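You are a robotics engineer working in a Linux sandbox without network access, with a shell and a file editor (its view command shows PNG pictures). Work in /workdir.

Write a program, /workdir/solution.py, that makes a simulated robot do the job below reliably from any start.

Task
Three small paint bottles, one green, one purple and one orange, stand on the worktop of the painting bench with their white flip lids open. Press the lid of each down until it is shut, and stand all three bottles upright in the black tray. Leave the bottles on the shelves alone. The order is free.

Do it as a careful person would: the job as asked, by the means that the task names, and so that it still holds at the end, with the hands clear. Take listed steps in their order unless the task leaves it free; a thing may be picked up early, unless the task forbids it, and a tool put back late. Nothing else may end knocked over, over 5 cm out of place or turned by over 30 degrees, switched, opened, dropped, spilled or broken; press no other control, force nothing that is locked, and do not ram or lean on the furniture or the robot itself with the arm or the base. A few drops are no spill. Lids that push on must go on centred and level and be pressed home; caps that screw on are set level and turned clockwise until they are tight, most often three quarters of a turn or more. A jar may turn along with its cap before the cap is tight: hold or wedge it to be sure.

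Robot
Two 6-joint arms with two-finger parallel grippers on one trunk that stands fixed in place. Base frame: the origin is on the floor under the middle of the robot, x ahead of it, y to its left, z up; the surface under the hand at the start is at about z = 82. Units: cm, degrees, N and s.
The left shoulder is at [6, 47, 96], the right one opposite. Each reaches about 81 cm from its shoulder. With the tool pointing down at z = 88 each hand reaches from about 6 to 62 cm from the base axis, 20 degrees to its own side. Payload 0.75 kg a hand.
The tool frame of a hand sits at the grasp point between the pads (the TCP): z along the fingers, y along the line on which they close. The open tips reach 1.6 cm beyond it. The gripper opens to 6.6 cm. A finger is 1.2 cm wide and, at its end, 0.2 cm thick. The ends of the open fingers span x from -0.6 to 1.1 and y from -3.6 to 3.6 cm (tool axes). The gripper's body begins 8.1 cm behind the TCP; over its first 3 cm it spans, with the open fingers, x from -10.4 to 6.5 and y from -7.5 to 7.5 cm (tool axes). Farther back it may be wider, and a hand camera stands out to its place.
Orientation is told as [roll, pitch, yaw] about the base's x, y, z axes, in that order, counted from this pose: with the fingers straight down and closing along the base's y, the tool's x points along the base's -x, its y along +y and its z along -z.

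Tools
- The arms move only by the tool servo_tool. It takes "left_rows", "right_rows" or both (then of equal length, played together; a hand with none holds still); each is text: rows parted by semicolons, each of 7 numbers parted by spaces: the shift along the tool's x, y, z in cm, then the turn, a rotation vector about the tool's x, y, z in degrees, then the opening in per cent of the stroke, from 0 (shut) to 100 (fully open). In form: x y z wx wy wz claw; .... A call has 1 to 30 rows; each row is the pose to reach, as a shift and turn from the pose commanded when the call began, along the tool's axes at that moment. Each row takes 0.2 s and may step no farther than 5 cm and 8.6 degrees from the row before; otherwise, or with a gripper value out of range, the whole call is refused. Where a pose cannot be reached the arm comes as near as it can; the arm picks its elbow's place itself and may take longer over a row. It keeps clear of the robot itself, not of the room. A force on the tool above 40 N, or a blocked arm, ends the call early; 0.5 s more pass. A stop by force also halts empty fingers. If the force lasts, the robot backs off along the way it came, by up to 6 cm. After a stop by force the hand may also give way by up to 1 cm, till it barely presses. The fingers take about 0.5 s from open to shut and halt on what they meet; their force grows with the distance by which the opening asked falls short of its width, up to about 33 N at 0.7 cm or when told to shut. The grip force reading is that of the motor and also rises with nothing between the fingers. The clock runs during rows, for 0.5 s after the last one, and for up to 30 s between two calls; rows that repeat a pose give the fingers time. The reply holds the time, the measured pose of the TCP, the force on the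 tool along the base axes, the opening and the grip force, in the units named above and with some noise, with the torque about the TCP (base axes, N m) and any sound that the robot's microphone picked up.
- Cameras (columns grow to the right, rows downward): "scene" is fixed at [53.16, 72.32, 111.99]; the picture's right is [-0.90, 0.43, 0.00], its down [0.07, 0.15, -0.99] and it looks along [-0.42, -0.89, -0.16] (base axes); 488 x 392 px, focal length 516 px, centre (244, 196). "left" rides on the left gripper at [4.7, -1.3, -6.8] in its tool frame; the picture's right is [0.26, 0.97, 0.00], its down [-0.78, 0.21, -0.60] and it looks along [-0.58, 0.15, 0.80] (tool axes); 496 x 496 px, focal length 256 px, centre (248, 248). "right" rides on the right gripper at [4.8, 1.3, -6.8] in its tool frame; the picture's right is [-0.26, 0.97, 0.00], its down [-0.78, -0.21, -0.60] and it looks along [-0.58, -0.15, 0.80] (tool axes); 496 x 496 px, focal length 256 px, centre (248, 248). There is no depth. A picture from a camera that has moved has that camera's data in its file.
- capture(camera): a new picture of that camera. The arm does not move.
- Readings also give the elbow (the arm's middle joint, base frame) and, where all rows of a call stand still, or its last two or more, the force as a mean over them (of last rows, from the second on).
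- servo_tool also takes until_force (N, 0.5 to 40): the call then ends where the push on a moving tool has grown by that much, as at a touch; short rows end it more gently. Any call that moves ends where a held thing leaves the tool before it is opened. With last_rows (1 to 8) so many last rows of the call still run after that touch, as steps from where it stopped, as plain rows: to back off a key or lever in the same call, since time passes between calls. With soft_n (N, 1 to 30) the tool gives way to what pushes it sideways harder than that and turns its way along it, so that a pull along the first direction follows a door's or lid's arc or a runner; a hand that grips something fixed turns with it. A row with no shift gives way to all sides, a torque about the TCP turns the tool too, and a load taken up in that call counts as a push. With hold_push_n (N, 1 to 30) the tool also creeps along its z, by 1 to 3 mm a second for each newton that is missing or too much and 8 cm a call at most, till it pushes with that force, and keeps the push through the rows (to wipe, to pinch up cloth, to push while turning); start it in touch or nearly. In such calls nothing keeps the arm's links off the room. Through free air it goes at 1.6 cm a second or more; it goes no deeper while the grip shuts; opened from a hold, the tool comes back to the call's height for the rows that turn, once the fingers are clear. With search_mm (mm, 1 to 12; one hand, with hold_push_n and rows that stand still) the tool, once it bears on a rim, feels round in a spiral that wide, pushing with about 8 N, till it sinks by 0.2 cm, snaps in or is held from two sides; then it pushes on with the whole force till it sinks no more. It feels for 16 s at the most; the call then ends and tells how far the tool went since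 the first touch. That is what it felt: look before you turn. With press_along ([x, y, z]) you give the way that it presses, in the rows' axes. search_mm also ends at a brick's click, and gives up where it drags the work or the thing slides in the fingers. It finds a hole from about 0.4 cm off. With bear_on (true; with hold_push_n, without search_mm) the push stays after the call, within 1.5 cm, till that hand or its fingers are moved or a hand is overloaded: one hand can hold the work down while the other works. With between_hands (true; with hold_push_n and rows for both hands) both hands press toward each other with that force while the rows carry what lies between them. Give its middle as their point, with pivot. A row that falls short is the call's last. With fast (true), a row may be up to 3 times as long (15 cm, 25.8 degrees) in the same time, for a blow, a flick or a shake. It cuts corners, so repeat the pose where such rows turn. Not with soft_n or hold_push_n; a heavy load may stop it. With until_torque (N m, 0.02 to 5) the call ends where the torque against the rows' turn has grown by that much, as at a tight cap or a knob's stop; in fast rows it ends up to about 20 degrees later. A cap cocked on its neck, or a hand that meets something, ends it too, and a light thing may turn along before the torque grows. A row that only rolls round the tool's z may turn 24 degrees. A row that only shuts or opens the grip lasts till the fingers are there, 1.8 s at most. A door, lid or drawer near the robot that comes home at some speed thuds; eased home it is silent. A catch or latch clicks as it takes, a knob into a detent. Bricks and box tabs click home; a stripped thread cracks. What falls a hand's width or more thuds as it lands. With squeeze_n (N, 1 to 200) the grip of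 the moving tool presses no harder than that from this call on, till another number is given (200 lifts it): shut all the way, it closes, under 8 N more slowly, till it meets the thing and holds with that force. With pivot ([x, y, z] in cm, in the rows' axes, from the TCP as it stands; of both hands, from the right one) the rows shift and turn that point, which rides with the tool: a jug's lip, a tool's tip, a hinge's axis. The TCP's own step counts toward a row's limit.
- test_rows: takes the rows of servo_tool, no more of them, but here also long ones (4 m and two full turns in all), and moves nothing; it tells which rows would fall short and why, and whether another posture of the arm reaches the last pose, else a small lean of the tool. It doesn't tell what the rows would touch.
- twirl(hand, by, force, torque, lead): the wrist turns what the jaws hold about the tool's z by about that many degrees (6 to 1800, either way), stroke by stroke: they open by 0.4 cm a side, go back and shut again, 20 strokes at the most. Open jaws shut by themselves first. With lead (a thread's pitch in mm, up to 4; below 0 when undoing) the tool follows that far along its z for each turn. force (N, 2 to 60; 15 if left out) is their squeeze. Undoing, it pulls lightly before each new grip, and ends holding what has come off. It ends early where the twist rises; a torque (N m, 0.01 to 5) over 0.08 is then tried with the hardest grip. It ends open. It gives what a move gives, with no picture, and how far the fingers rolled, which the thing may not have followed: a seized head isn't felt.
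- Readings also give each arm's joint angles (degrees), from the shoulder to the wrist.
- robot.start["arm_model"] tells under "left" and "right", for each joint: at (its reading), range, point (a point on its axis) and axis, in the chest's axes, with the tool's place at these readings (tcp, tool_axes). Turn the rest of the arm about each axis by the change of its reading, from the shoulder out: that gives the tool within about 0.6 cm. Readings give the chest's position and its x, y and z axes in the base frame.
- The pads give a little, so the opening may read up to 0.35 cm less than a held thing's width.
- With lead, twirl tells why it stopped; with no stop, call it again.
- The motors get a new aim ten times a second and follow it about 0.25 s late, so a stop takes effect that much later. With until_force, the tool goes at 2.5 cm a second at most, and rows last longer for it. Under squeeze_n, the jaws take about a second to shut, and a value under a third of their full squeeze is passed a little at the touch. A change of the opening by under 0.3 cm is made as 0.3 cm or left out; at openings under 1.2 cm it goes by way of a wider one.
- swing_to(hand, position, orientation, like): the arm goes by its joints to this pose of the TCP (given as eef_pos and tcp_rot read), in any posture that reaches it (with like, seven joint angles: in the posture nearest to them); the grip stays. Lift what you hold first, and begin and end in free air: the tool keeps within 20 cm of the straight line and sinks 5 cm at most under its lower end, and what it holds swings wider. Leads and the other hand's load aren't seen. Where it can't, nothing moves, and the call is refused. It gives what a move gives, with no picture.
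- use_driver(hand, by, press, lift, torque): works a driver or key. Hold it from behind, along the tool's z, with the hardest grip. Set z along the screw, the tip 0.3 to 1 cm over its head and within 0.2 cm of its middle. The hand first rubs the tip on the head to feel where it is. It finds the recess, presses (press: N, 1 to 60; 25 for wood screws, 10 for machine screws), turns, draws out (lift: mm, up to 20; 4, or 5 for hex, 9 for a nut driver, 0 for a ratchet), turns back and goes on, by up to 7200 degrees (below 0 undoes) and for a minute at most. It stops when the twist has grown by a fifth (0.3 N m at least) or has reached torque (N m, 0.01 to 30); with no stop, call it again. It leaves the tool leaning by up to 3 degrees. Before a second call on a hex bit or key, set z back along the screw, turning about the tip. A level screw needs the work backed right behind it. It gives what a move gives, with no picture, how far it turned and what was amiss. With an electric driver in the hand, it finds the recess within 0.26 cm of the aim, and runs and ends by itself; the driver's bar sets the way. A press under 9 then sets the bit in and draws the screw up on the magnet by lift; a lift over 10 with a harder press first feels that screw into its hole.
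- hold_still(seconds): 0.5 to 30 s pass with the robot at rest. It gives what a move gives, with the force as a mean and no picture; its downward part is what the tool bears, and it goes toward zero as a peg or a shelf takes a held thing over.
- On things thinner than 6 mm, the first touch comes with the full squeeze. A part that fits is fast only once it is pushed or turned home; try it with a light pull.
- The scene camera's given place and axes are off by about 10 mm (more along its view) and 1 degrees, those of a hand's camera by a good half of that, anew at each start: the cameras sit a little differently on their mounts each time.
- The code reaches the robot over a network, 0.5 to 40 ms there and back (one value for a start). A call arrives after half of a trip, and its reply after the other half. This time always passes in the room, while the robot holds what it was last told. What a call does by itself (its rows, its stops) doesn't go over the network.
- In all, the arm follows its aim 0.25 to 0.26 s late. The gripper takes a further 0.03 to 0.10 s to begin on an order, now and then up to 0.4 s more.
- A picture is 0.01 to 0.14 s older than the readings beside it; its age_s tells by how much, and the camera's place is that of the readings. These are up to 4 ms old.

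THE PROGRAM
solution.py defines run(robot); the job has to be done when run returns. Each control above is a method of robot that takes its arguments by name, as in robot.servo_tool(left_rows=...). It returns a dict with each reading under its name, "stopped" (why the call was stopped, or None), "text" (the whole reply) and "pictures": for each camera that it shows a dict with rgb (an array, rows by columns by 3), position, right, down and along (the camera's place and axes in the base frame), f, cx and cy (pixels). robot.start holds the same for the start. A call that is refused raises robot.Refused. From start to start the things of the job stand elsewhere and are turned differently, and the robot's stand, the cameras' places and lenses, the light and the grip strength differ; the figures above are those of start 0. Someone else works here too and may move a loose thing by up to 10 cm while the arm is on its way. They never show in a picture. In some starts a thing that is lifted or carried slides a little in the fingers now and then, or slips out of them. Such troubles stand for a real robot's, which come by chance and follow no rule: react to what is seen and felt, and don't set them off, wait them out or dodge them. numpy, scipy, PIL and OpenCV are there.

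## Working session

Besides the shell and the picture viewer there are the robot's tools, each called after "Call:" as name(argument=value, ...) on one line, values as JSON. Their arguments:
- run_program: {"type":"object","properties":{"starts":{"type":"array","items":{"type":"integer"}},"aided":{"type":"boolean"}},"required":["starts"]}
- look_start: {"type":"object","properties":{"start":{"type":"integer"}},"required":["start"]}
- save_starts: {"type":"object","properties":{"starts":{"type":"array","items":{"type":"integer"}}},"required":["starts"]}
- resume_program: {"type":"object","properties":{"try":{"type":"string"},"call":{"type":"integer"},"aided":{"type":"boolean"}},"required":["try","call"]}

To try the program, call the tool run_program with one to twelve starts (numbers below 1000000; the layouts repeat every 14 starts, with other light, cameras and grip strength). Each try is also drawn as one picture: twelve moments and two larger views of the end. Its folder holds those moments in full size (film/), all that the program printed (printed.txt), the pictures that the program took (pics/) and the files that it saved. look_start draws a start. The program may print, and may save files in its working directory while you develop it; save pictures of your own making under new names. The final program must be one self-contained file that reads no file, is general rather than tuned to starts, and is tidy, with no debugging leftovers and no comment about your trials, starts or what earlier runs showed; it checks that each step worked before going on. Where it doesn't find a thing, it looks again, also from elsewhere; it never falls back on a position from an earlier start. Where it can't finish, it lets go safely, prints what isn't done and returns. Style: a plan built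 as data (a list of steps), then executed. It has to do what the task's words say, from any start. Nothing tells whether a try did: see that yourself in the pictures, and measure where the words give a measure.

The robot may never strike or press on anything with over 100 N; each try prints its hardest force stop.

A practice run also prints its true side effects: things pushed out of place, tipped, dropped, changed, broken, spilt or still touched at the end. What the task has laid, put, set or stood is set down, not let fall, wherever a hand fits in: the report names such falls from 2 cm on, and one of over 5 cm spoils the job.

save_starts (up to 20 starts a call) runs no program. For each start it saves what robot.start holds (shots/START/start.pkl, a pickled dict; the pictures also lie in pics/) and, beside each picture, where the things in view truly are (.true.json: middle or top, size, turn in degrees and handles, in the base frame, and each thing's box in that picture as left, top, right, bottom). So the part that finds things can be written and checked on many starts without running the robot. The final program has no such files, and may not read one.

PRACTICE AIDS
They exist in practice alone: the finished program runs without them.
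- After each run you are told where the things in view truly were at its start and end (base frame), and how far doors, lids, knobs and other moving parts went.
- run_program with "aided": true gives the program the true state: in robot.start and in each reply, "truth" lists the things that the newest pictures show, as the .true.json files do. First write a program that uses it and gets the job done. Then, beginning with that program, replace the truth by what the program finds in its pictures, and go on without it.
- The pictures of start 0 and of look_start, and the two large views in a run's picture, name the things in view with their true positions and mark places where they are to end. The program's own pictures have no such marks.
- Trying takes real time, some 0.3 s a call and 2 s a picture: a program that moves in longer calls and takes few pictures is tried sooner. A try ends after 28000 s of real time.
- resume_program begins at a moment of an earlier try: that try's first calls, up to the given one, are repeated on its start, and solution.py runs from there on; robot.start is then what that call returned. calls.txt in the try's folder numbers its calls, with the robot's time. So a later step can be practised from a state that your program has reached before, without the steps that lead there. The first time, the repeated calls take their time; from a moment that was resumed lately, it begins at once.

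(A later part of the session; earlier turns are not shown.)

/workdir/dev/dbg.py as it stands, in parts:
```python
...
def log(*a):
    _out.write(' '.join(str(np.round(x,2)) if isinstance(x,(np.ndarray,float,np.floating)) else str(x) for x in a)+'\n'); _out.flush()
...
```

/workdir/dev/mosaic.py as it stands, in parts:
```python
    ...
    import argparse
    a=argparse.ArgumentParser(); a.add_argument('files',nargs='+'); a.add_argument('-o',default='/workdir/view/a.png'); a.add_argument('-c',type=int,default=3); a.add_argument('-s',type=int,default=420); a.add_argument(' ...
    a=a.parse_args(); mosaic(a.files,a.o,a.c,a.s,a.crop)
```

Call:
run_program(starts=[1,2,4,6,9,13], aided=true)

```text
start 1: the program ran to its end; ended at 88 s after 51 calls; force stops 0; side effects: none; picture: runs/006_start1/film.png
truly, at the start (base frame, cm): flip lid middle [50.7, 32.6, 92.4], turned to 100.0 degrees (shut 0.0, open 150.0); settled paint bottle middle [49.9, 34.4, 86.5], turned -156.0 degrees; block tray top [35.3, 0.4, 82.4], turned 93.0 degrees; flip lid middle [36.1, -13.9, 92.4], turned to 100.0 degrees (shut 0.0, open 150.0); settled paint bottle middle [34.6, -15.1, 86.5], turned -51.0 degrees; flip lid middle [36.8, 32.9, 92.4], turned to 100.0 degrees (shut 0.0, open 150.0); settled paint bottle middle [37.9, 34.5, 86.5], turned 144.0 degrees; soil block tray middle [35.3, 0.4, 83.2], turned 93.0 degrees; wide paint brush middle [53.8, 8.7, 83.1], turned 0.0 degrees; medium clay pot middle [59.5, -11.0, 87.3], turned 147.0 degrees; wide paint brush middle [56.5, 8.5, 83.1], turned 0.0 degrees; ceramic brush rest middle [58.0, 9.5, 82.3], turned -90.0 degrees; wide paint brush middle [59.2, 8.3, 83.1], turned 0.0 degrees; wide paint brush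 middle [61.9, 8.1, 83.1], turned 0.0 degrees; markers drawer middle [43.4, 15.0, 69.7], slid to 0.0 (shut 0.0, open 33.0); banded clay pot middle [61.0, -25.0, 87.3], turned -91.0 degrees
truly, at the end (base frame, cm): flip lid middle [50.7, 32.6, 92.4], turned to 100.0 degrees (shut 0.0, open 150.0); settled paint bottle middle [49.9, 34.4, 86.5], turned -156.0 degrees; block tray top [35.3, 0.4, 82.4], turned 93.0 degrees; flip lid middle [36.1, -13.9, 92.4], turned to 100.0 degrees (shut 0.0, open 150.0); settled paint bottle middle [34.6, -15.1, 86.5], turned -51.0 degrees; flip lid middle [36.8, 32.9, 92.4], turned to 100.0 degrees (shut 0.0, open 150.0); settled paint bottle middle [37.9, 34.5, 86.5], turned 144.0 degrees; copper plant tag middle [55.5, -47.0, 82.1], turned -84.0 degrees; red paint jar middle [57.0, 40.0, 84.6], turned -90.0 degrees; river pebble middle [57.0, -36.9, 83.1], turned 104.0 degrees; copper plant tag middle [55.5, -56.0, 82.1], turned -88.0 degrees; yellow paint jar middle [57.0, 32.5, 84.6], turned -90.0 degrees; tags and pebbles drawer middle [43.4, -40.3, 69.7], slid to 0.0 (shut 0.0, open 33.0); blue paint jar middle [57.0, 25.0, 84.6], turned -90.0 degrees; banded clay pot middle [61.0, -25.0, 87.3], turned -91.0 degrees; painted pebble middle [57.0, -68.1, 83.1], turned 131.0 degrees
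truly, parts that move: flip lid turns from 0 (shut) to 150 (open) degrees: 100 at the start, 100 to 100 on the way, 100 at the end; flip lid turns from 0 (shut) to 150 (open) degrees: 100 at the start, 100 to 100 on the way, 100 at the end; flip lid turns from 0 (shut) to 150 (open) degrees: 100 at the start, 100 to 100 on the way, 100 at the end; markers drawer slides from 0 (shut) to 330 (open) mm: 0 at the start, 0 to 0 on the way, 0 at the end; tags and pebbles drawer slides from 0 (shut) to 330 (open) mm: 0 at the start, 0 to 0 on the way, 0 at the end; banding wheel speed dial turns from 0 (shut) to 140 (open) degrees: 0 at the start, 0 to 0 on the way, 0 at the end; banding wheel head turns from 0 (shut) to 360 (open) degrees: 0 at the start, 0 to 0 on the way, 0 at the end; dryer switch turns from 0 (shut) to 44 (open) degrees: -0 at the start, -0 to -0 on the way, -0 at the end

start 2: the program ran to its end; ended at 90 s after 51 calls; force stops 0; side effects: none; picture: runs/006_start2/film.png
truly, at the start (base frame, cm): flip lid middle [44.5, 26.8, 92.4], turned to 100.0 degrees (shut 0.0, open 150.0); settled paint bottle middle [44.3, 24.9, 86.5], turned -7.0 degrees; block tray top [37.7, -4.1, 82.4], turned 96.0 degrees; flip lid middle [45.1, -39.8, 92.4], turned to 100.0 degrees (shut 0.0, open 150.0); settled paint bottle middle [43.8, -41.2, 86.5], turned -41.0 degrees; flip lid middle [35.9, 14.6, 92.4], turned to 100.0 degrees (shut 0.0, open 150.0); settled paint bottle middle [35.7, 12.7, 86.5], turned -6.0 degrees; soil block tray middle [37.7, -4.1, 83.2], turned 96.0 degrees; wide paint brush middle [53.8, 3.7, 83.1], turned 0.0 degrees; wide paint brush middle [56.5, 3.5, 83.1], turned 0.0 degrees; blue paint jar middle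 [57.0, 20.0, 84.6], turned -90.0 degrees; ceramic brush rest middle [58.0, 4.5, 82.3], turned -90.0 degrees; wide paint brush middle [59.2, 3.3, 83.1], turned 0.0 degrees; yellow paint jar middle [57.0, 27.5, 84.6], turned -90.0 degrees; wide paint brush middle [61.9, 3.1, 83.1], turned 0.0 degrees; medium clay pot middle [59.5, -16.0, 87.3], turned 148.0 degrees
truly, at the end (base frame, cm): flip lid middle [44.5, 26.8, 92.4], turned to 100.0 degrees (shut 0.0, open 150.0); settled paint bottle middle [44.3, 24.9, 86.5], turned -7.0 degrees; block tray top [37.7, -4.1, 82.4], turned 96.0 degrees; flip lid middle [45.1, -39.8, 92.4], turned to 100.0 degrees (shut 0.0, open 150.0); settled paint bottle middle [43.8, -41.2, 86.5], turned -41.0 degrees; flip lid middle [35.9, 14.6, 92.4], turned to 100.0 degrees (shut 0.0, open 150.0); settled paint bottle middle [35.7, 12.7, 86.5], turned -6.0 degrees; river pebble middle [57.0, -41.9, 83.1], turned 104.0 degrees; copper plant tag middle [55.5, -52.0, 82.1], turned -84.0 degrees; copper plant tag middle [55.5, -61.0, 82.1], turned -88.0 degrees; yellow paint jar middle [57.0, 27.5, 84.6], turned -90.0 degrees; banded clay pot middle [61.0, -30.0, 87.3], turned -91.0 degrees; tags and pebbles drawer middle [43.4, -45.3, 69.7], slid to 0.0 (shut 0.0, open 33.0); blue paint jar middle [57.0, 20.0, 84.6], turned -90.0 degrees
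truly, parts that move: flip lid turns from 0 (shut) to 150 (open) degrees: 100 at the start, 100 to 100 on the way, 100 at the end; flip lid turns from 0 (shut) to 150 (open) degrees: 100 at the start, 100 to 100 on the way, 100 at the end; flip lid turns from 0 (shut) to 150 (open) degrees: 100 at the start, 100 to 100 on the way, 100 at the end; tags and pebbles drawer slides from 0 (shut) to 330 (open) mm: 0 at the start, 0 to 0 on the way, 0 at the end; markers drawer slides from 0 (shut) to 330 (open) mm: 0 at the start, 0 to 0 on the way, 0 at the end; banding wheel speed dial turns from 0 (shut) to 140 (open) degrees: 0 at the start, 0 to 0 on the way, 0 at the end; dryer switch turns from 0 (shut) to 44 (open) degrees: -0 at the start, -0 to -0 on the way, -0 at the end; embosser lever turns from 0 (shut) to 55 (open) degrees: -0 at the start, -0 to -0 on the way, -0 at the end

start 4: the program ran to its end; ended at 93 s after 51 calls; force stops 0; side effects: none; picture: runs/006_start4/film.png
truly, at the start (base frame, cm): flip lid middle [42.8, 7.8, 92.4], turned to 100.0 degrees (shut 0.0, open 150.0); settled paint bottle middle [43.3, 6.0, 86.5], turned 16.0 degrees; block tray top [35.8, -14.9, 82.4], turned -117.0 degrees; flip lid middle [50.1, -41.9, 92.4], turned to 100.0 degrees (shut 0.0, open 150.0); settled paint bottle middle [49.9, -40.0, 86.5], turned -173.0 degrees; flip lid middle [37.4, 15.4, 92.4], turned to 100.0 degrees (shut 0.0, open 150.0); settled paint bottle middle [36.9, 13.5, 86.5], turned -14.0 degrees; soil block tray middle [35.8, -14.9, 83.2], turned -117.0 degrees; medium clay pot middle [59.5, -21.0, 87.3], turned 147.0 degrees; wide paint brush middle [53.8, -1.3, 83.1], turned 0.0 degrees; banded clay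 pot middle [61.0, -35.0, 87.3], turned -91.0 degrees; wide paint brush middle [56.5, -1.5, 83.1], turned 0.0 degrees; wide paint brush middle [59.2, -1.7, 83.1], turned 0.0 degrees; ceramic brush rest middle [58.0, -0.5, 82.3], turned -90.0 degrees; blue paint jar middle [57.0, 15.0, 84.6], turned -90.0 degrees; wide paint brush middle [61.9, -1.9, 83.1], turned 0.0 degrees
truly, at the end (base frame, cm): flip lid middle [42.8, 7.8, 92.4], turned to 100.0 degrees (shut 0.0, open 150.0); settled paint bottle middle [43.3, 6.0, 86.5], turned 16.0 degrees; flip lid middle [50.1, -41.9, 92.4], turned to 100.0 degrees (shut 0.0, open 150.0); settled paint bottle middle [49.9, -40.0, 86.5], turned -173.0 degrees; flip lid middle [37.4, 15.4, 92.4], turned to 100.0 degrees (shut 0.0, open 150.0); settled paint bottle middle [36.9, 13.5, 86.5], turned -14.0 degrees; river pebble middle [57.0, -46.9, 83.1], turned 104.0 degrees; copper plant tag middle [55.5, -57.0, 82.1], turned -84.0 degrees; banded clay pot middle [61.0, -35.0, 87.3], turned -91.0 degrees; red paint jar middle [57.0, 30.0, 84.6], turned -90.0 degrees; soil block tray middle [35.8, -14.9, 83.2], turned -117.0 degrees; tags and pebbles drawer middle [43.4, -50.3, 69.7], slid to 0.0 (shut 0.0, open 33.0); copper plant tag middle [55.5, -66.0, 82.1], turned -88.0 degrees; yellow paint jar middle [57.0, 22.5, 84.6], turned -90.0 degrees; medium clay pot middle [59.5, -21.0, 87.3], turned 147.0 degrees
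truly, parts that move: flip lid turns from 0 (shut) to 150 (open) degrees: 100 at the start, 100 to 100 on the way, 100 at the end; flip lid turns from 0 (shut) to 150 (open) degrees: 100 at the start, 100 to 100 on the way, 100 at the end; flip lid turns from 0 (shut) to 150 (open) degrees: 100 at the start, 100 to 100 on the way, 100 at the end; tags and pebbles drawer slides from 0 (shut) to 330 (open) mm: 0 at the start, 0 to 0 on the way, 0 at the end; markers drawer slides from 0 (shut) to 330 (open) mm: 0 at the start, 0 to 0 on the way, 0 at the end; banding wheel speed dial turns from 0 (shut) to 140 (open) degrees: 0 at the start, 0 to 0 on the way, 0 at the end; dryer switch turns from 0 (shut) to 44 (open) degrees: -0 at the start, -0 to -0 on the way, -0 at the end; embosser lever turns from 0 (shut) to 55 (open) degrees: -0 at the start, -0 to -0 on the way, -0 at the end

start 6: the program ran to its end; ended at 88 s after 51 calls; force stops 0; side effects: none; picture: runs/006_start6/film.png
truly, at the start (base frame, cm): flip lid middle [36.4, 24.4, 92.4], turned to 100.0 degrees (shut 0.0, open 150.0); settled paint bottle middle [36.4, 26.3, 86.5], turned 179.0 degrees; block tray top [37.5, -12.1, 82.4], turned 85.0 degrees; flip lid middle [45.4, -40.1, 92.4], turned to 100.0 degrees (shut 0.0, open 150.0); settled paint bottle middle [47.3, -39.8, 86.5], turned 100.0 degrees; flip lid middle [31.1, 5.3, 92.4], turned to 100.0 degrees (shut 0.0, open 150.0); settled paint bottle middle [29.4, 4.5, 86.5], turned -64.0 degrees; soil block tray middle [37.5, -12.1, 83.2], turned 85.0 degrees; wide paint brush middle [53.8, 3.7, 83.1], turned 0.0 degrees; blue paint jar middle [57.0, 20.0, 84.6], turned -90.0 degrees; wide paint brush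 middle [56.5, 3.5, 83.1], turned 0.0 degrees; yellow paint jar middle [57.0, 27.5, 84.6], turned -90.0 degrees; ceramic brush rest middle [58.0, 4.5, 82.3], turned -90.0 degrees; wide paint brush middle [59.2, 3.3, 83.1], turned 0.0 degrees; markers drawer middle [43.4, 10.0, 69.7], slid to 0.0 (shut 0.0, open 33.0); wide paint brush middle [61.9, 3.1, 83.1], turned 0.0 degrees
truly, at the end (base frame, cm): flip lid middle [36.4, 24.4, 92.4], turned to 100.0 degrees (shut 0.0, open 150.0); settled paint bottle middle [36.4, 26.3, 86.5], turned 179.0 degrees; block tray top [37.5, -12.1, 82.4], turned 85.0 degrees; flip lid middle [45.4, -40.1, 92.4], turned to 100.0 degrees (shut 0.0, open 150.0); settled paint bottle middle [47.3, -39.8, 86.5], turned 100.0 degrees; flip lid middle [31.1, 5.3, 92.4], turned to 100.0 degrees (shut 0.0, open 150.0); settled paint bottle middle [29.4, 4.5, 86.5], turned -64.0 degrees; river pebble middle [57.0, -41.9, 83.1], turned 104.0 degrees; copper plant tag middle [55.5, -52.0, 82.1], turned -84.0 degrees; red paint jar middle [57.0, 35.0, 84.6], turned -90.0 degrees; copper plant tag middle [55.5, -61.0, 82.1], turned -88.0 degrees; yellow paint jar middle [57.0, 27.5, 84.6], turned -90.0 degrees; banded clay pot middle [61.0, -30.0, 87.3], turned -91.0 degrees; tags and pebbles drawer middle [43.4, -45.3, 69.7], slid to 0.0 (shut 0.0, open 33.0); soil block tray middle [37.5, -12.1, 83.2], turned 85.0 degrees; blue paint jar middle [57.0, 20.0, 84.6], turned -90.0 degrees
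truly, parts that move: flip lid turns from 0 (shut) to 150 (open) degrees: 100 at the start, 100 to 100 on the way, 100 at the end; flip lid turns from 0 (shut) to 150 (open) degrees: 100 at the start, 100 to 100 on the way, 100 at the end; flip lid turns from 0 (shut) to 150 (open) degrees: 100 at the start, 100 to 100 on the way, 100 at the end; markers drawer slides from 0 (shut) to 330 (open) mm: 0 at the start, 0 to 0 on the way, 0 at the end; dryer switch turns from 0 (shut) to 44 (open) degrees: -0 at the start, -0 to -0 on the way, -0 at the end; tags and pebbles drawer slides from 0 (shut) to 330 (open) mm: 0 at the start, 0 to 0 on the way, 0 at the end; banding wheel speed dial turns from 0 (shut) to 140 (open) degrees: 0 at the start, 0 to 0 on the way, 0 at the end; embosser lever turns from 0 (shut) to 55 (open) degrees: -0 at the start, -0 to -0 on the way, -0 at the end

start 9: the program ran to its end; ended at 90 s after 50 calls; force stops 0; side effects: none; picture: runs/006_start9/film.png
truly, at the start (base frame, cm): flip lid middle [35.6, 24.2, 92.4], turned to 100.0 degrees (shut 0.0, open 150.0); settled paint bottle middle [33.7, 23.9, 86.5], turned -82.0 degrees; block tray top [35.9, -6.1, 82.4], turned -118.0 degrees; flip lid middle [32.7, -35.2, 92.4], turned to 100.0 degrees (shut 0.0, open 150.0); settled paint bottle middle [34.5, -36.0, 86.5], turned 66.0 degrees; flip lid middle [41.6, 21.0, 92.4], turned to 100.0 degrees (shut 0.0, open 150.0); settled paint bottle middle [43.2, 22.1, 86.5], turned 125.0 degrees; soil block tray middle [35.9, -6.1, 83.2], turned -118.0 degrees; medium clay pot middle [59.5, -16.0, 87.3], turned 148.0 degrees; wide paint brush middle [53.8, 3.7, 83.1], turned 0.0 degrees; wide paint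 brush middle [56.5, 3.5, 83.1], turned 0.0 degrees; wide paint brush middle [59.2, 3.3, 83.1], turned 0.0 degrees; ceramic brush rest middle [58.0, 4.5, 82.3], turned -90.0 degrees; wide paint brush middle [61.9, 3.1, 83.1], turned 0.0 degrees; banded clay pot middle [61.0, -30.0, 87.3], turned -91.0 degrees; blue paint jar middle [57.0, 20.0, 84.6], turned -90.0 degrees
truly, at the end (base frame, cm): flip lid middle [35.6, 24.2, 92.4], turned to 100.0 degrees (shut 0.0, open 150.0); settled paint bottle middle [33.7, 23.9, 86.5], turned -82.0 degrees; block tray top [35.9, -6.1, 82.4], turned -118.0 degrees; flip lid middle [32.7, -35.2, 92.4], turned to 100.0 degrees (shut 0.0, open 150.0); settled paint bottle middle [34.5, -36.0, 86.5], turned 66.0 degrees; flip lid middle [41.6, 21.0, 92.4], turned to 100.0 degrees (shut 0.0, open 150.0); settled paint bottle middle [43.2, 22.1, 86.5], turned 125.0 degrees; river pebble middle [57.0, -41.9, 83.1], turned 104.0 degrees; copper plant tag middle [55.5, -52.0, 82.1], turned -84.0 degrees; red paint jar middle [57.0, 35.0, 84.6], turned -90.0 degrees; copper plant tag middle [55.5, -61.0, 82.1], turned -88.0 degrees; banded clay pot middle [61.0, -30.0, 87.3], turned -91.0 degrees; yellow paint jar middle [57.0, 27.5, 84.6], turned -90.0 degrees; tags and pebbles drawer middle [43.4, -45.3, 69.7], slid to 0.0 (shut 0.0, open 33.0); blue paint jar middle [57.0, 20.0, 84.6], turned -90.0 degrees
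truly, parts that move: flip lid turns from 0 (shut) to 150 (open) degrees: 100 at the start, 100 to 100 on the way, 100 at the end; flip lid turns from 0 (shut) to 150 (open) degrees: 100 at the start, 100 to 100 on the way, 100 at the end; flip lid turns from 0 (shut) to 150 (open) degrees: 100 at the start, 100 to 100 on the way, 100 at the end; banding wheel head turns from 0 (shut) to 360 (open) degrees: 0 at the start, 0 to 0 on the way, 0 at the end; banding wheel speed dial turns from 0 (shut) to 140 (open) degrees: 0 at the start, 0 to 0 on the way, 0 at the end; dryer switch turns from 0 (shut) to 44 (open) degrees: -0 at the start, -0 to -0 on the way, -0 at the end; tags and pebbles drawer slides from 0 (shut) to 330 (open) mm: 0 at the start, 0 to 0 on the way, 0 at the end

start 13: the program ran to its end; ended at 92 s after 51 calls; force stops 0; side effects: none; picture: runs/006_start13/film.png
truly, at the start (base frame, cm): flip lid middle [49.9, 13.8, 92.4], turned to 100.0 degrees (shut 0.0, open 150.0); settled paint bottle middle [49.4, 15.6, 86.5], turned -164.0 degrees; block tray top [30.6, -5.8, 82.4], turned 87.0 degrees; flip lid middle [33.6, -19.8, 92.4], turned to 100.0 degrees (shut 0.0, open 150.0); settled paint bottle middle [31.8, -20.4, 86.5], turned -73.0 degrees; flip lid middle [29.5, 30.8, 92.4], turned to 100.0 degrees (shut 0.0, open 150.0); settled paint bottle middle [29.8, 28.9, 86.5], turned 9.0 degrees; soil block tray middle [30.6, -5.8, 83.2], turned 87.0 degrees; wide paint brush middle [53.8, 3.7, 83.1], turned 0.0 degrees; medium clay pot middle [59.5, -16.0, 87.3], turned 148.0 degrees; wide paint brush middle [56.5, 3.5, 83.1], turned 0.0 degrees; wide paint brush middle [59.2, 3.3, 83.1], turned 0.0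 degrees; ceramic brush rest middle [58.0, 4.5, 82.3], turned -90.0 degrees; wide paint brush middle [61.9, 3.1, 83.1], turned 0.0 degrees; banded clay pot middle [61.0, -30.0, 87.3], turned -91.0 degrees; markers drawer middle [43.4, 10.0, 69.7], slid to 0.0 (shut 0.0, open 33.0)
truly, at the end (base frame, cm): flip lid middle [49.9, 13.8, 92.4], turned to 100.0 degrees (shut 0.0, open 150.0); settled paint bottle middle [49.4, 15.6, 86.5], turned -164.0 degrees; block tray top [30.6, -5.8, 82.4], turned 87.0 degrees; flip lid middle [33.6, -19.8, 92.4], turned to 100.0 degrees (shut 0.0, open 150.0); settled paint bottle middle [31.8, -20.4, 86.5], turned -73.0 degrees; flip lid middle [29.5, 30.8, 92.4], turned to 100.0 degrees (shut 0.0, open 150.0); settled paint bottle middle [29.8, 28.9, 86.5], turned 9.0 degrees; river pebble middle [57.0, -41.9, 83.1], turned 104.0 degrees; copper plant tag middle [55.5, -52.0, 82.1], turned -84.0 degrees; copper plant tag middle [55.5, -61.0, 82.1], turned -88.0 degrees; yellow paint jar middle [57.0, 27.5, 84.6], turned -90.0 degrees; banded clay pot middle [61.0, -30.0, 87.3], turned -91.0 degrees; tags and pebbles drawer middle [43.4, -45.3, 69.7], slid to 0.0 (shut 0.0, open 33.0); blue paint jar middle [57.0, 20.0, 84.6], turned -90.0 degrees
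truly, parts that move: flip lid turns from 0 (shut) to 150 (open) degrees: 100 at the start, 100 to 100 on the way, 100 at the end; flip lid turns from 0 (shut) to 150 (open) degrees: 100 at the start, 100 to 100 on the way, 100 at the end; flip lid turns from 0 (shut) to 150 (open) degrees: 100 at the start, 100 to 100 on the way, 100 at the end; markers drawer slides from 0 (shut) to 330 (open) mm: 0 at the start, 0 to 0 on the way, 0 at the end; banding wheel speed dial turns from 0 (shut) to 140 (open) degrees: 0 at the start, 0 to 0 on the way, 0 at the end; banding wheel head turns from 0 (shut) to 360 (open) degrees: 0 at the start, 0 to 0 on the way, 0 at the end; dryer switch turns from 0 (shut) to 44 (open) degrees: -0 at the start, -0 to -0 on the way, -0 at the end; tags and pebbles drawer slides from 0 (shut) to 330 (open) mm: 0 at the start, 0 to 0 on the way, 0 at the end
```

```bash
cd /workdir; cat > dev/data.py <<'E'
import pickle,glob,numpy as np,cv2
def load(pat='/workdir/runs/006_*'):
    out=[]
    for d in sorted(glob.glob(pat)):
        try: L=pickle.load(open(d+'/pics.pkl','rb'))
        except Exception: continue
        for i,e in enumerate(L):
            e['run']=d.split('/')[-1]; e['i']=i; out.append(e)
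    return out
def sheet(ims,out='/workdir/view/a.png',cols=6):
    h=max(i.shape[0] for i in ims); w=max(i.shape[1] for i in ims)
    ims=[cv2.copyMakeBorder(i,0,h-i.shape[0],0,w-i.shape[1],0) for i in ims]
    while len(ims)%cols: ims.append(ims[0]*0)
    cv2.imwrite(out,np.vstack([np.hstack(ims[i:i+cols]) for i in range(0,len(ims),cols)])[:,:,::-1])
def label(im,t):
    im=np.ascontiguousarray(im); cv2.putText(im,t,(3,12),0,0.4,(255,255,0),1); return im
E
cat > /tmp/v.py <<'E'
import sys; sys.path.insert(0,'/workdir/dev')
from data import *
D=load(); ims=[]
for e in D:
    if e['run'][-2:] in ('t2','t4','13') and 'survey' not in e['tag']:
        ims.append(label(e['pic']['rgb'][0:270,140:360].copy(),e['run'][4:]+e['tag']))
sheet(ims[:36],cols=8)
E
python3 /tmp/v.py; cat runs/006_*/log.txt | awk '{print}' | cut -c1-110 | head -24
```

```text
look [0.13 0.22 0.26] [16.38 27.17 61.92  0.1  90.76  0.33] None
preF [-0.04 -0.05  0.27] [ 26.53  40.03  50.36 -16.73 107.95 -43.27] None
preB [0.01 0.05 0.12] [ 26.24  40.15  50.36 -17.18 107.14 135.09] None
side [-0.1   0.09  0.33] [16.66 11.03 91.3  -1.67 65.22  7.06] None
look [ 0.04 -0.08  0.31] [ 21.87  -2.46 102.52  -0.22  79.19   0.97] None
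preF [-0.09  0.06 -0.09] [ 42.66  -1.36 113.63 -26.33  71.98 -76.51] None
preB [ 0.07  0.1  -0.08] [ 41.85  -1.38 113.88 -26.47  71.37 103.81] None
side [0.   0.16 0.05] [ 22.63 -20.57 132.76  -3.99  35.9    6.77] None
look [-0.01 -0.06 -0.04] [48.54 16.51 77.13 -0.3  86.61  0.4 ] None
preF [0.17 0.04 0.47] [ 45.7   43.63  43.51   4.59 116.5   10.61] None
preB [ 0.03  0.03 -0.05] [  46.7    22.19   76.76    1.38   85.71 -163.71] None
side [-0.16 -0.04 -0.08] [ 52.96  -4.51 118.23 -16.68  34.53  28.07] None
look [0.03 0.13 0.39] [ 36.21  49.59  20.23  -0.11 109.94   0.53] None
preF [0.07 0.06 0.42] [ 35.8   39.45  47.25   3.4   89.03 -41.76] None
preB [-0.   -0.11  0.34] [ 36.11  37.6   50.41   2.89  87.12 144.17] None
side [-0.03  0.22 -0.22] [ 31.42  16.09  90.32  15.2   44.96 -28.97] None
look [ 0.01 -0.24 -0.49] [ 37.26 -11.72 113.7    0.19  78.67  -0.53] None
preF [ 0.08  0.23 -0.21] [ 14.47 -19.71 132.65  26.72  59.62 101.29] None
preB [0.03 0.05 0.04] [ 13.93 -18.76 131.89  27.05  61.81 -84.69] None
side [-0.08 -0.18 -0.06] [ 36.94 -22.46 130.52   1.2   51.81  -3.1 ] None
look [-0.09 -0.05 -0.04] [46.73  4.97 93.68 -0.11 81.    1.  ] None
preF [ 0.11 -0.15 -0.15] [ 38.98  26.72  74.07   8.14 103.02  19.91] None
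preB [-0.06  0.13 -0.01] [  40.49   26.97   73.62    7.03  102.95 -163.21] None
side [-0.05 -0.11  0.02] [ 47.1   -8.87 117.88  -2.87  51.09   8.71] None
```

View /workdir/view/a.png

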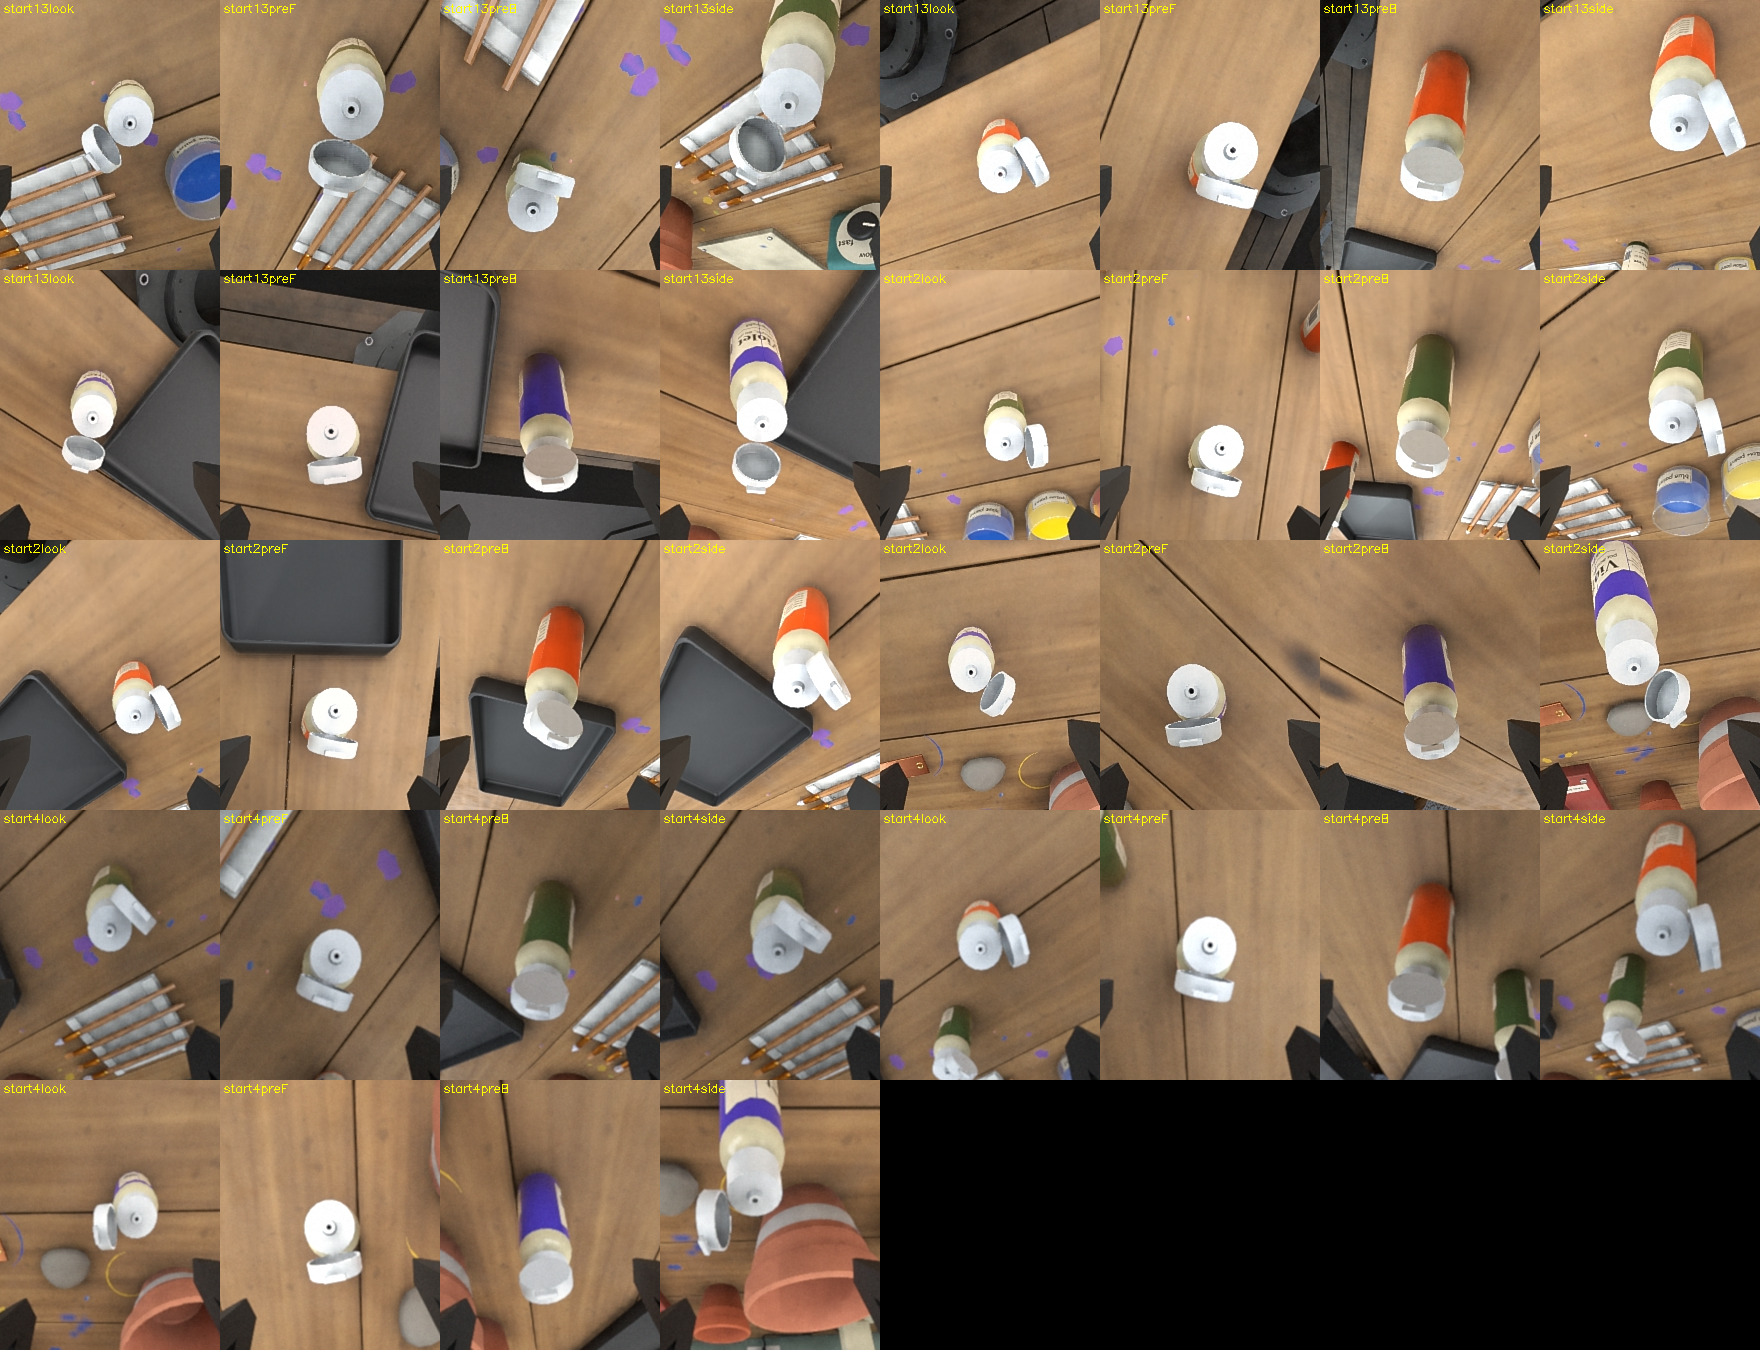

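```bash
cd /workdir; cat > dev/vision.py <<'E'


# ---------------------------------------------------------------- pictures

TABLE = 82.0
BENCH = np.array([[20.0, -62.0], [62.0, 62.0]])     # where things are looked for (x, y)
WOOD = np.array([170.0, 128.0, 88.0])               # pictures are balanced so that the worktop reads this
COLOURS = ("green", "orange", "purple")


def ramp(value, zero, one):
    return np.clip((value - zero) / (one - zero), 0.0, 1.0)


class Picture:
    """A camera picture, with a map for each kind of surface that matters here."""

    def __init__(self, shot, offset=(0.0, 0.0, 0.0)):
        self.position = np.array(shot["position"]) + offset
        self.axes = Rotation.from_matrix(np.array([shot["right"], shot["down"], shot["along"]])).as_matrix()
        self.focal, self.centre = shot["f"], np.array([shot["cx"], shot["cy"]]) - 0.5
        self.rgb = cv2.GaussianBlur(np.asarray(shot["rgb"], np.float32), (0, 0), 0.7)
        wood = self.worktop_colour()
        balanced = self.rgb * np.float32(WOOD / wood)
        red, green, blue = np.log(balanced + 6).transpose(2, 0, 1)
        light, warm, yellow = balanced[:, :, 1] / WOOD[1], red - green, green - blue
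        neutral = ramp(np.abs(warm - 0.01), 0.2, 0.12)
        clipped = ramp(self.rgb.min(axis=2), 225, 245)
        self.white = np.maximum(neutral * ramp(yellow, 0.15, 0.07) * ramp(yellow, -0.3, -0.18) * ramp(light, 0.65, 0.95), clipped)
        self.pale = np.maximum(neutral * ramp(yellow, 0.45, 0.35) * ramp(yellow, -0.3, -0.18) * ramp(light, 0.65, 0.95), clipped)
        self.dark = ramp(light, 1.05, 0.85) * ramp(np.abs(warm + 0.02), 0.22, 0.14) * ramp(np.abs(yellow + 0.03), 0.28, 0.2)
        self.wood = ramp(np.abs(warm - 0.29), 0.17, 0.11) * ramp(np.abs(yellow - 0.37), 0.22, 0.14) * ramp(light, 0.3, 0.45)
        self.paint = {"green": ramp(warm, 0.1, -0.02) * ramp(yellow, 0.25, 0.45) * ramp(light, 1.3, 1.05),
                      "orange": ramp(warm, 0.42, 0.6) * ramp(yellow, 0.42, 0.65),
                      "purple": ramp(warm, -0.1, 0.05) * ramp(yellow, -0.25, -0.6)}
        self.bottle = np.clip(self.pale + sum(self.paint.values()), 0, 1)

    def worktop_colour(self):
        x, y = np.meshgrid(np.arange(24.0, 56.0, 0.5), np.arange(-70.0, 70.0, 0.5))
        seen = self.sample(self.rgb, self.project(np.dstack([x, y, np.full(x.shape, TABLE)]))).reshape(-1, 3)
        for colours in (seen, self.rgb[::4, ::4].reshape(-1, 3)):
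            red, green, blue = np.log(colours + 6).T
            brown = (np.abs(red - green - 0.28) < 0.18) & (np.abs(green - blue - 0.4) < 0.24) & (colours[:, 0] > 60)
            if brown.sum() > 200:
                return np.median(colours[brown], axis=0)
        return WOOD

    def project(self, points):
        v = (points - self.position) @ self.axes.T
        return v[..., :2] / np.maximum(v[..., 2:], 0.5) * self.focal + self.centre

    def inside(self, pixels, border=2):
        size = np.array(self.rgb.shape[1::-1]) - 1
        return ((pixels >= border) & (pixels <= size - border)).all(axis=-1)

    @staticmethod
    def sample(image, pixels):
        """The image's values at a table (rows by columns by 2) of pixels; zero outside it."""
        table = np.ascontiguousarray(np.clip(pixels, -10, 10000), np.float32)
        return np.concatenate([cv2.remap(image, table[k:k + 30000], None, cv2.INTER_LINEAR)
                               for k in range(0, len(table), 30000)])
E
cat > dev/mk.sh <<'E'
#!/bin/bash
# builds dev/lib.py from the parts, for offline work
cd /workdir/dev; cat core.py vision.py $(ls models.py task.py 2>/dev/null) > lib.py
E
chmod +x dev/mk.sh; dev/mk.sh
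cat > /tmp/v.py <<'E'
import sys; sys.path.insert(0,'/workdir/dev')
from data import *
from lib import *
D=load(); ims=[]
sel=[e for e in D if e['tag'] in('surveyB',)][::3]+[e for e in D if e['tag'] in('preB','side')][::9]
for e in sel[:8]:
    P=Picture(e['pic']); print(P.worktop_colour())
    v=P.wood[...,None]*[90,60,30]+P.dark[...,None]*[0,50,70]+P.pale[...,None]*[200,200,60]+P.white[...,None]*[55,55,195]+P.paint['green'][...,None]*[0,255,0]+P.paint['orange'][...,None]*[255,60,0]+P.paint['purple'][...,None]*[200,0,255]
    ims+= [cv2.resize(x[:330,50:450],None,fx=.9,fy=.9,interpolation=cv2.INTER_AREA) for x in (e['pic']['rgb'],np.clip(v,0,255).astype(np.uint8))]
sheet(ims,cols=4)
E
python3 /tmp/v.py
```

```text
[194.2448  153.14587 107.49904]
[175.11769 134.29794  93.81255]
[139.1745   109.988144  79.93637 ]
[187.00186 151.71953 110.23155]
[176.18323  139.5324    99.562454]
[184.66107  146.99341  105.665825]
[140.41052  113.871346  86.391335]
[181.69946 140.17696 107.48609]
```

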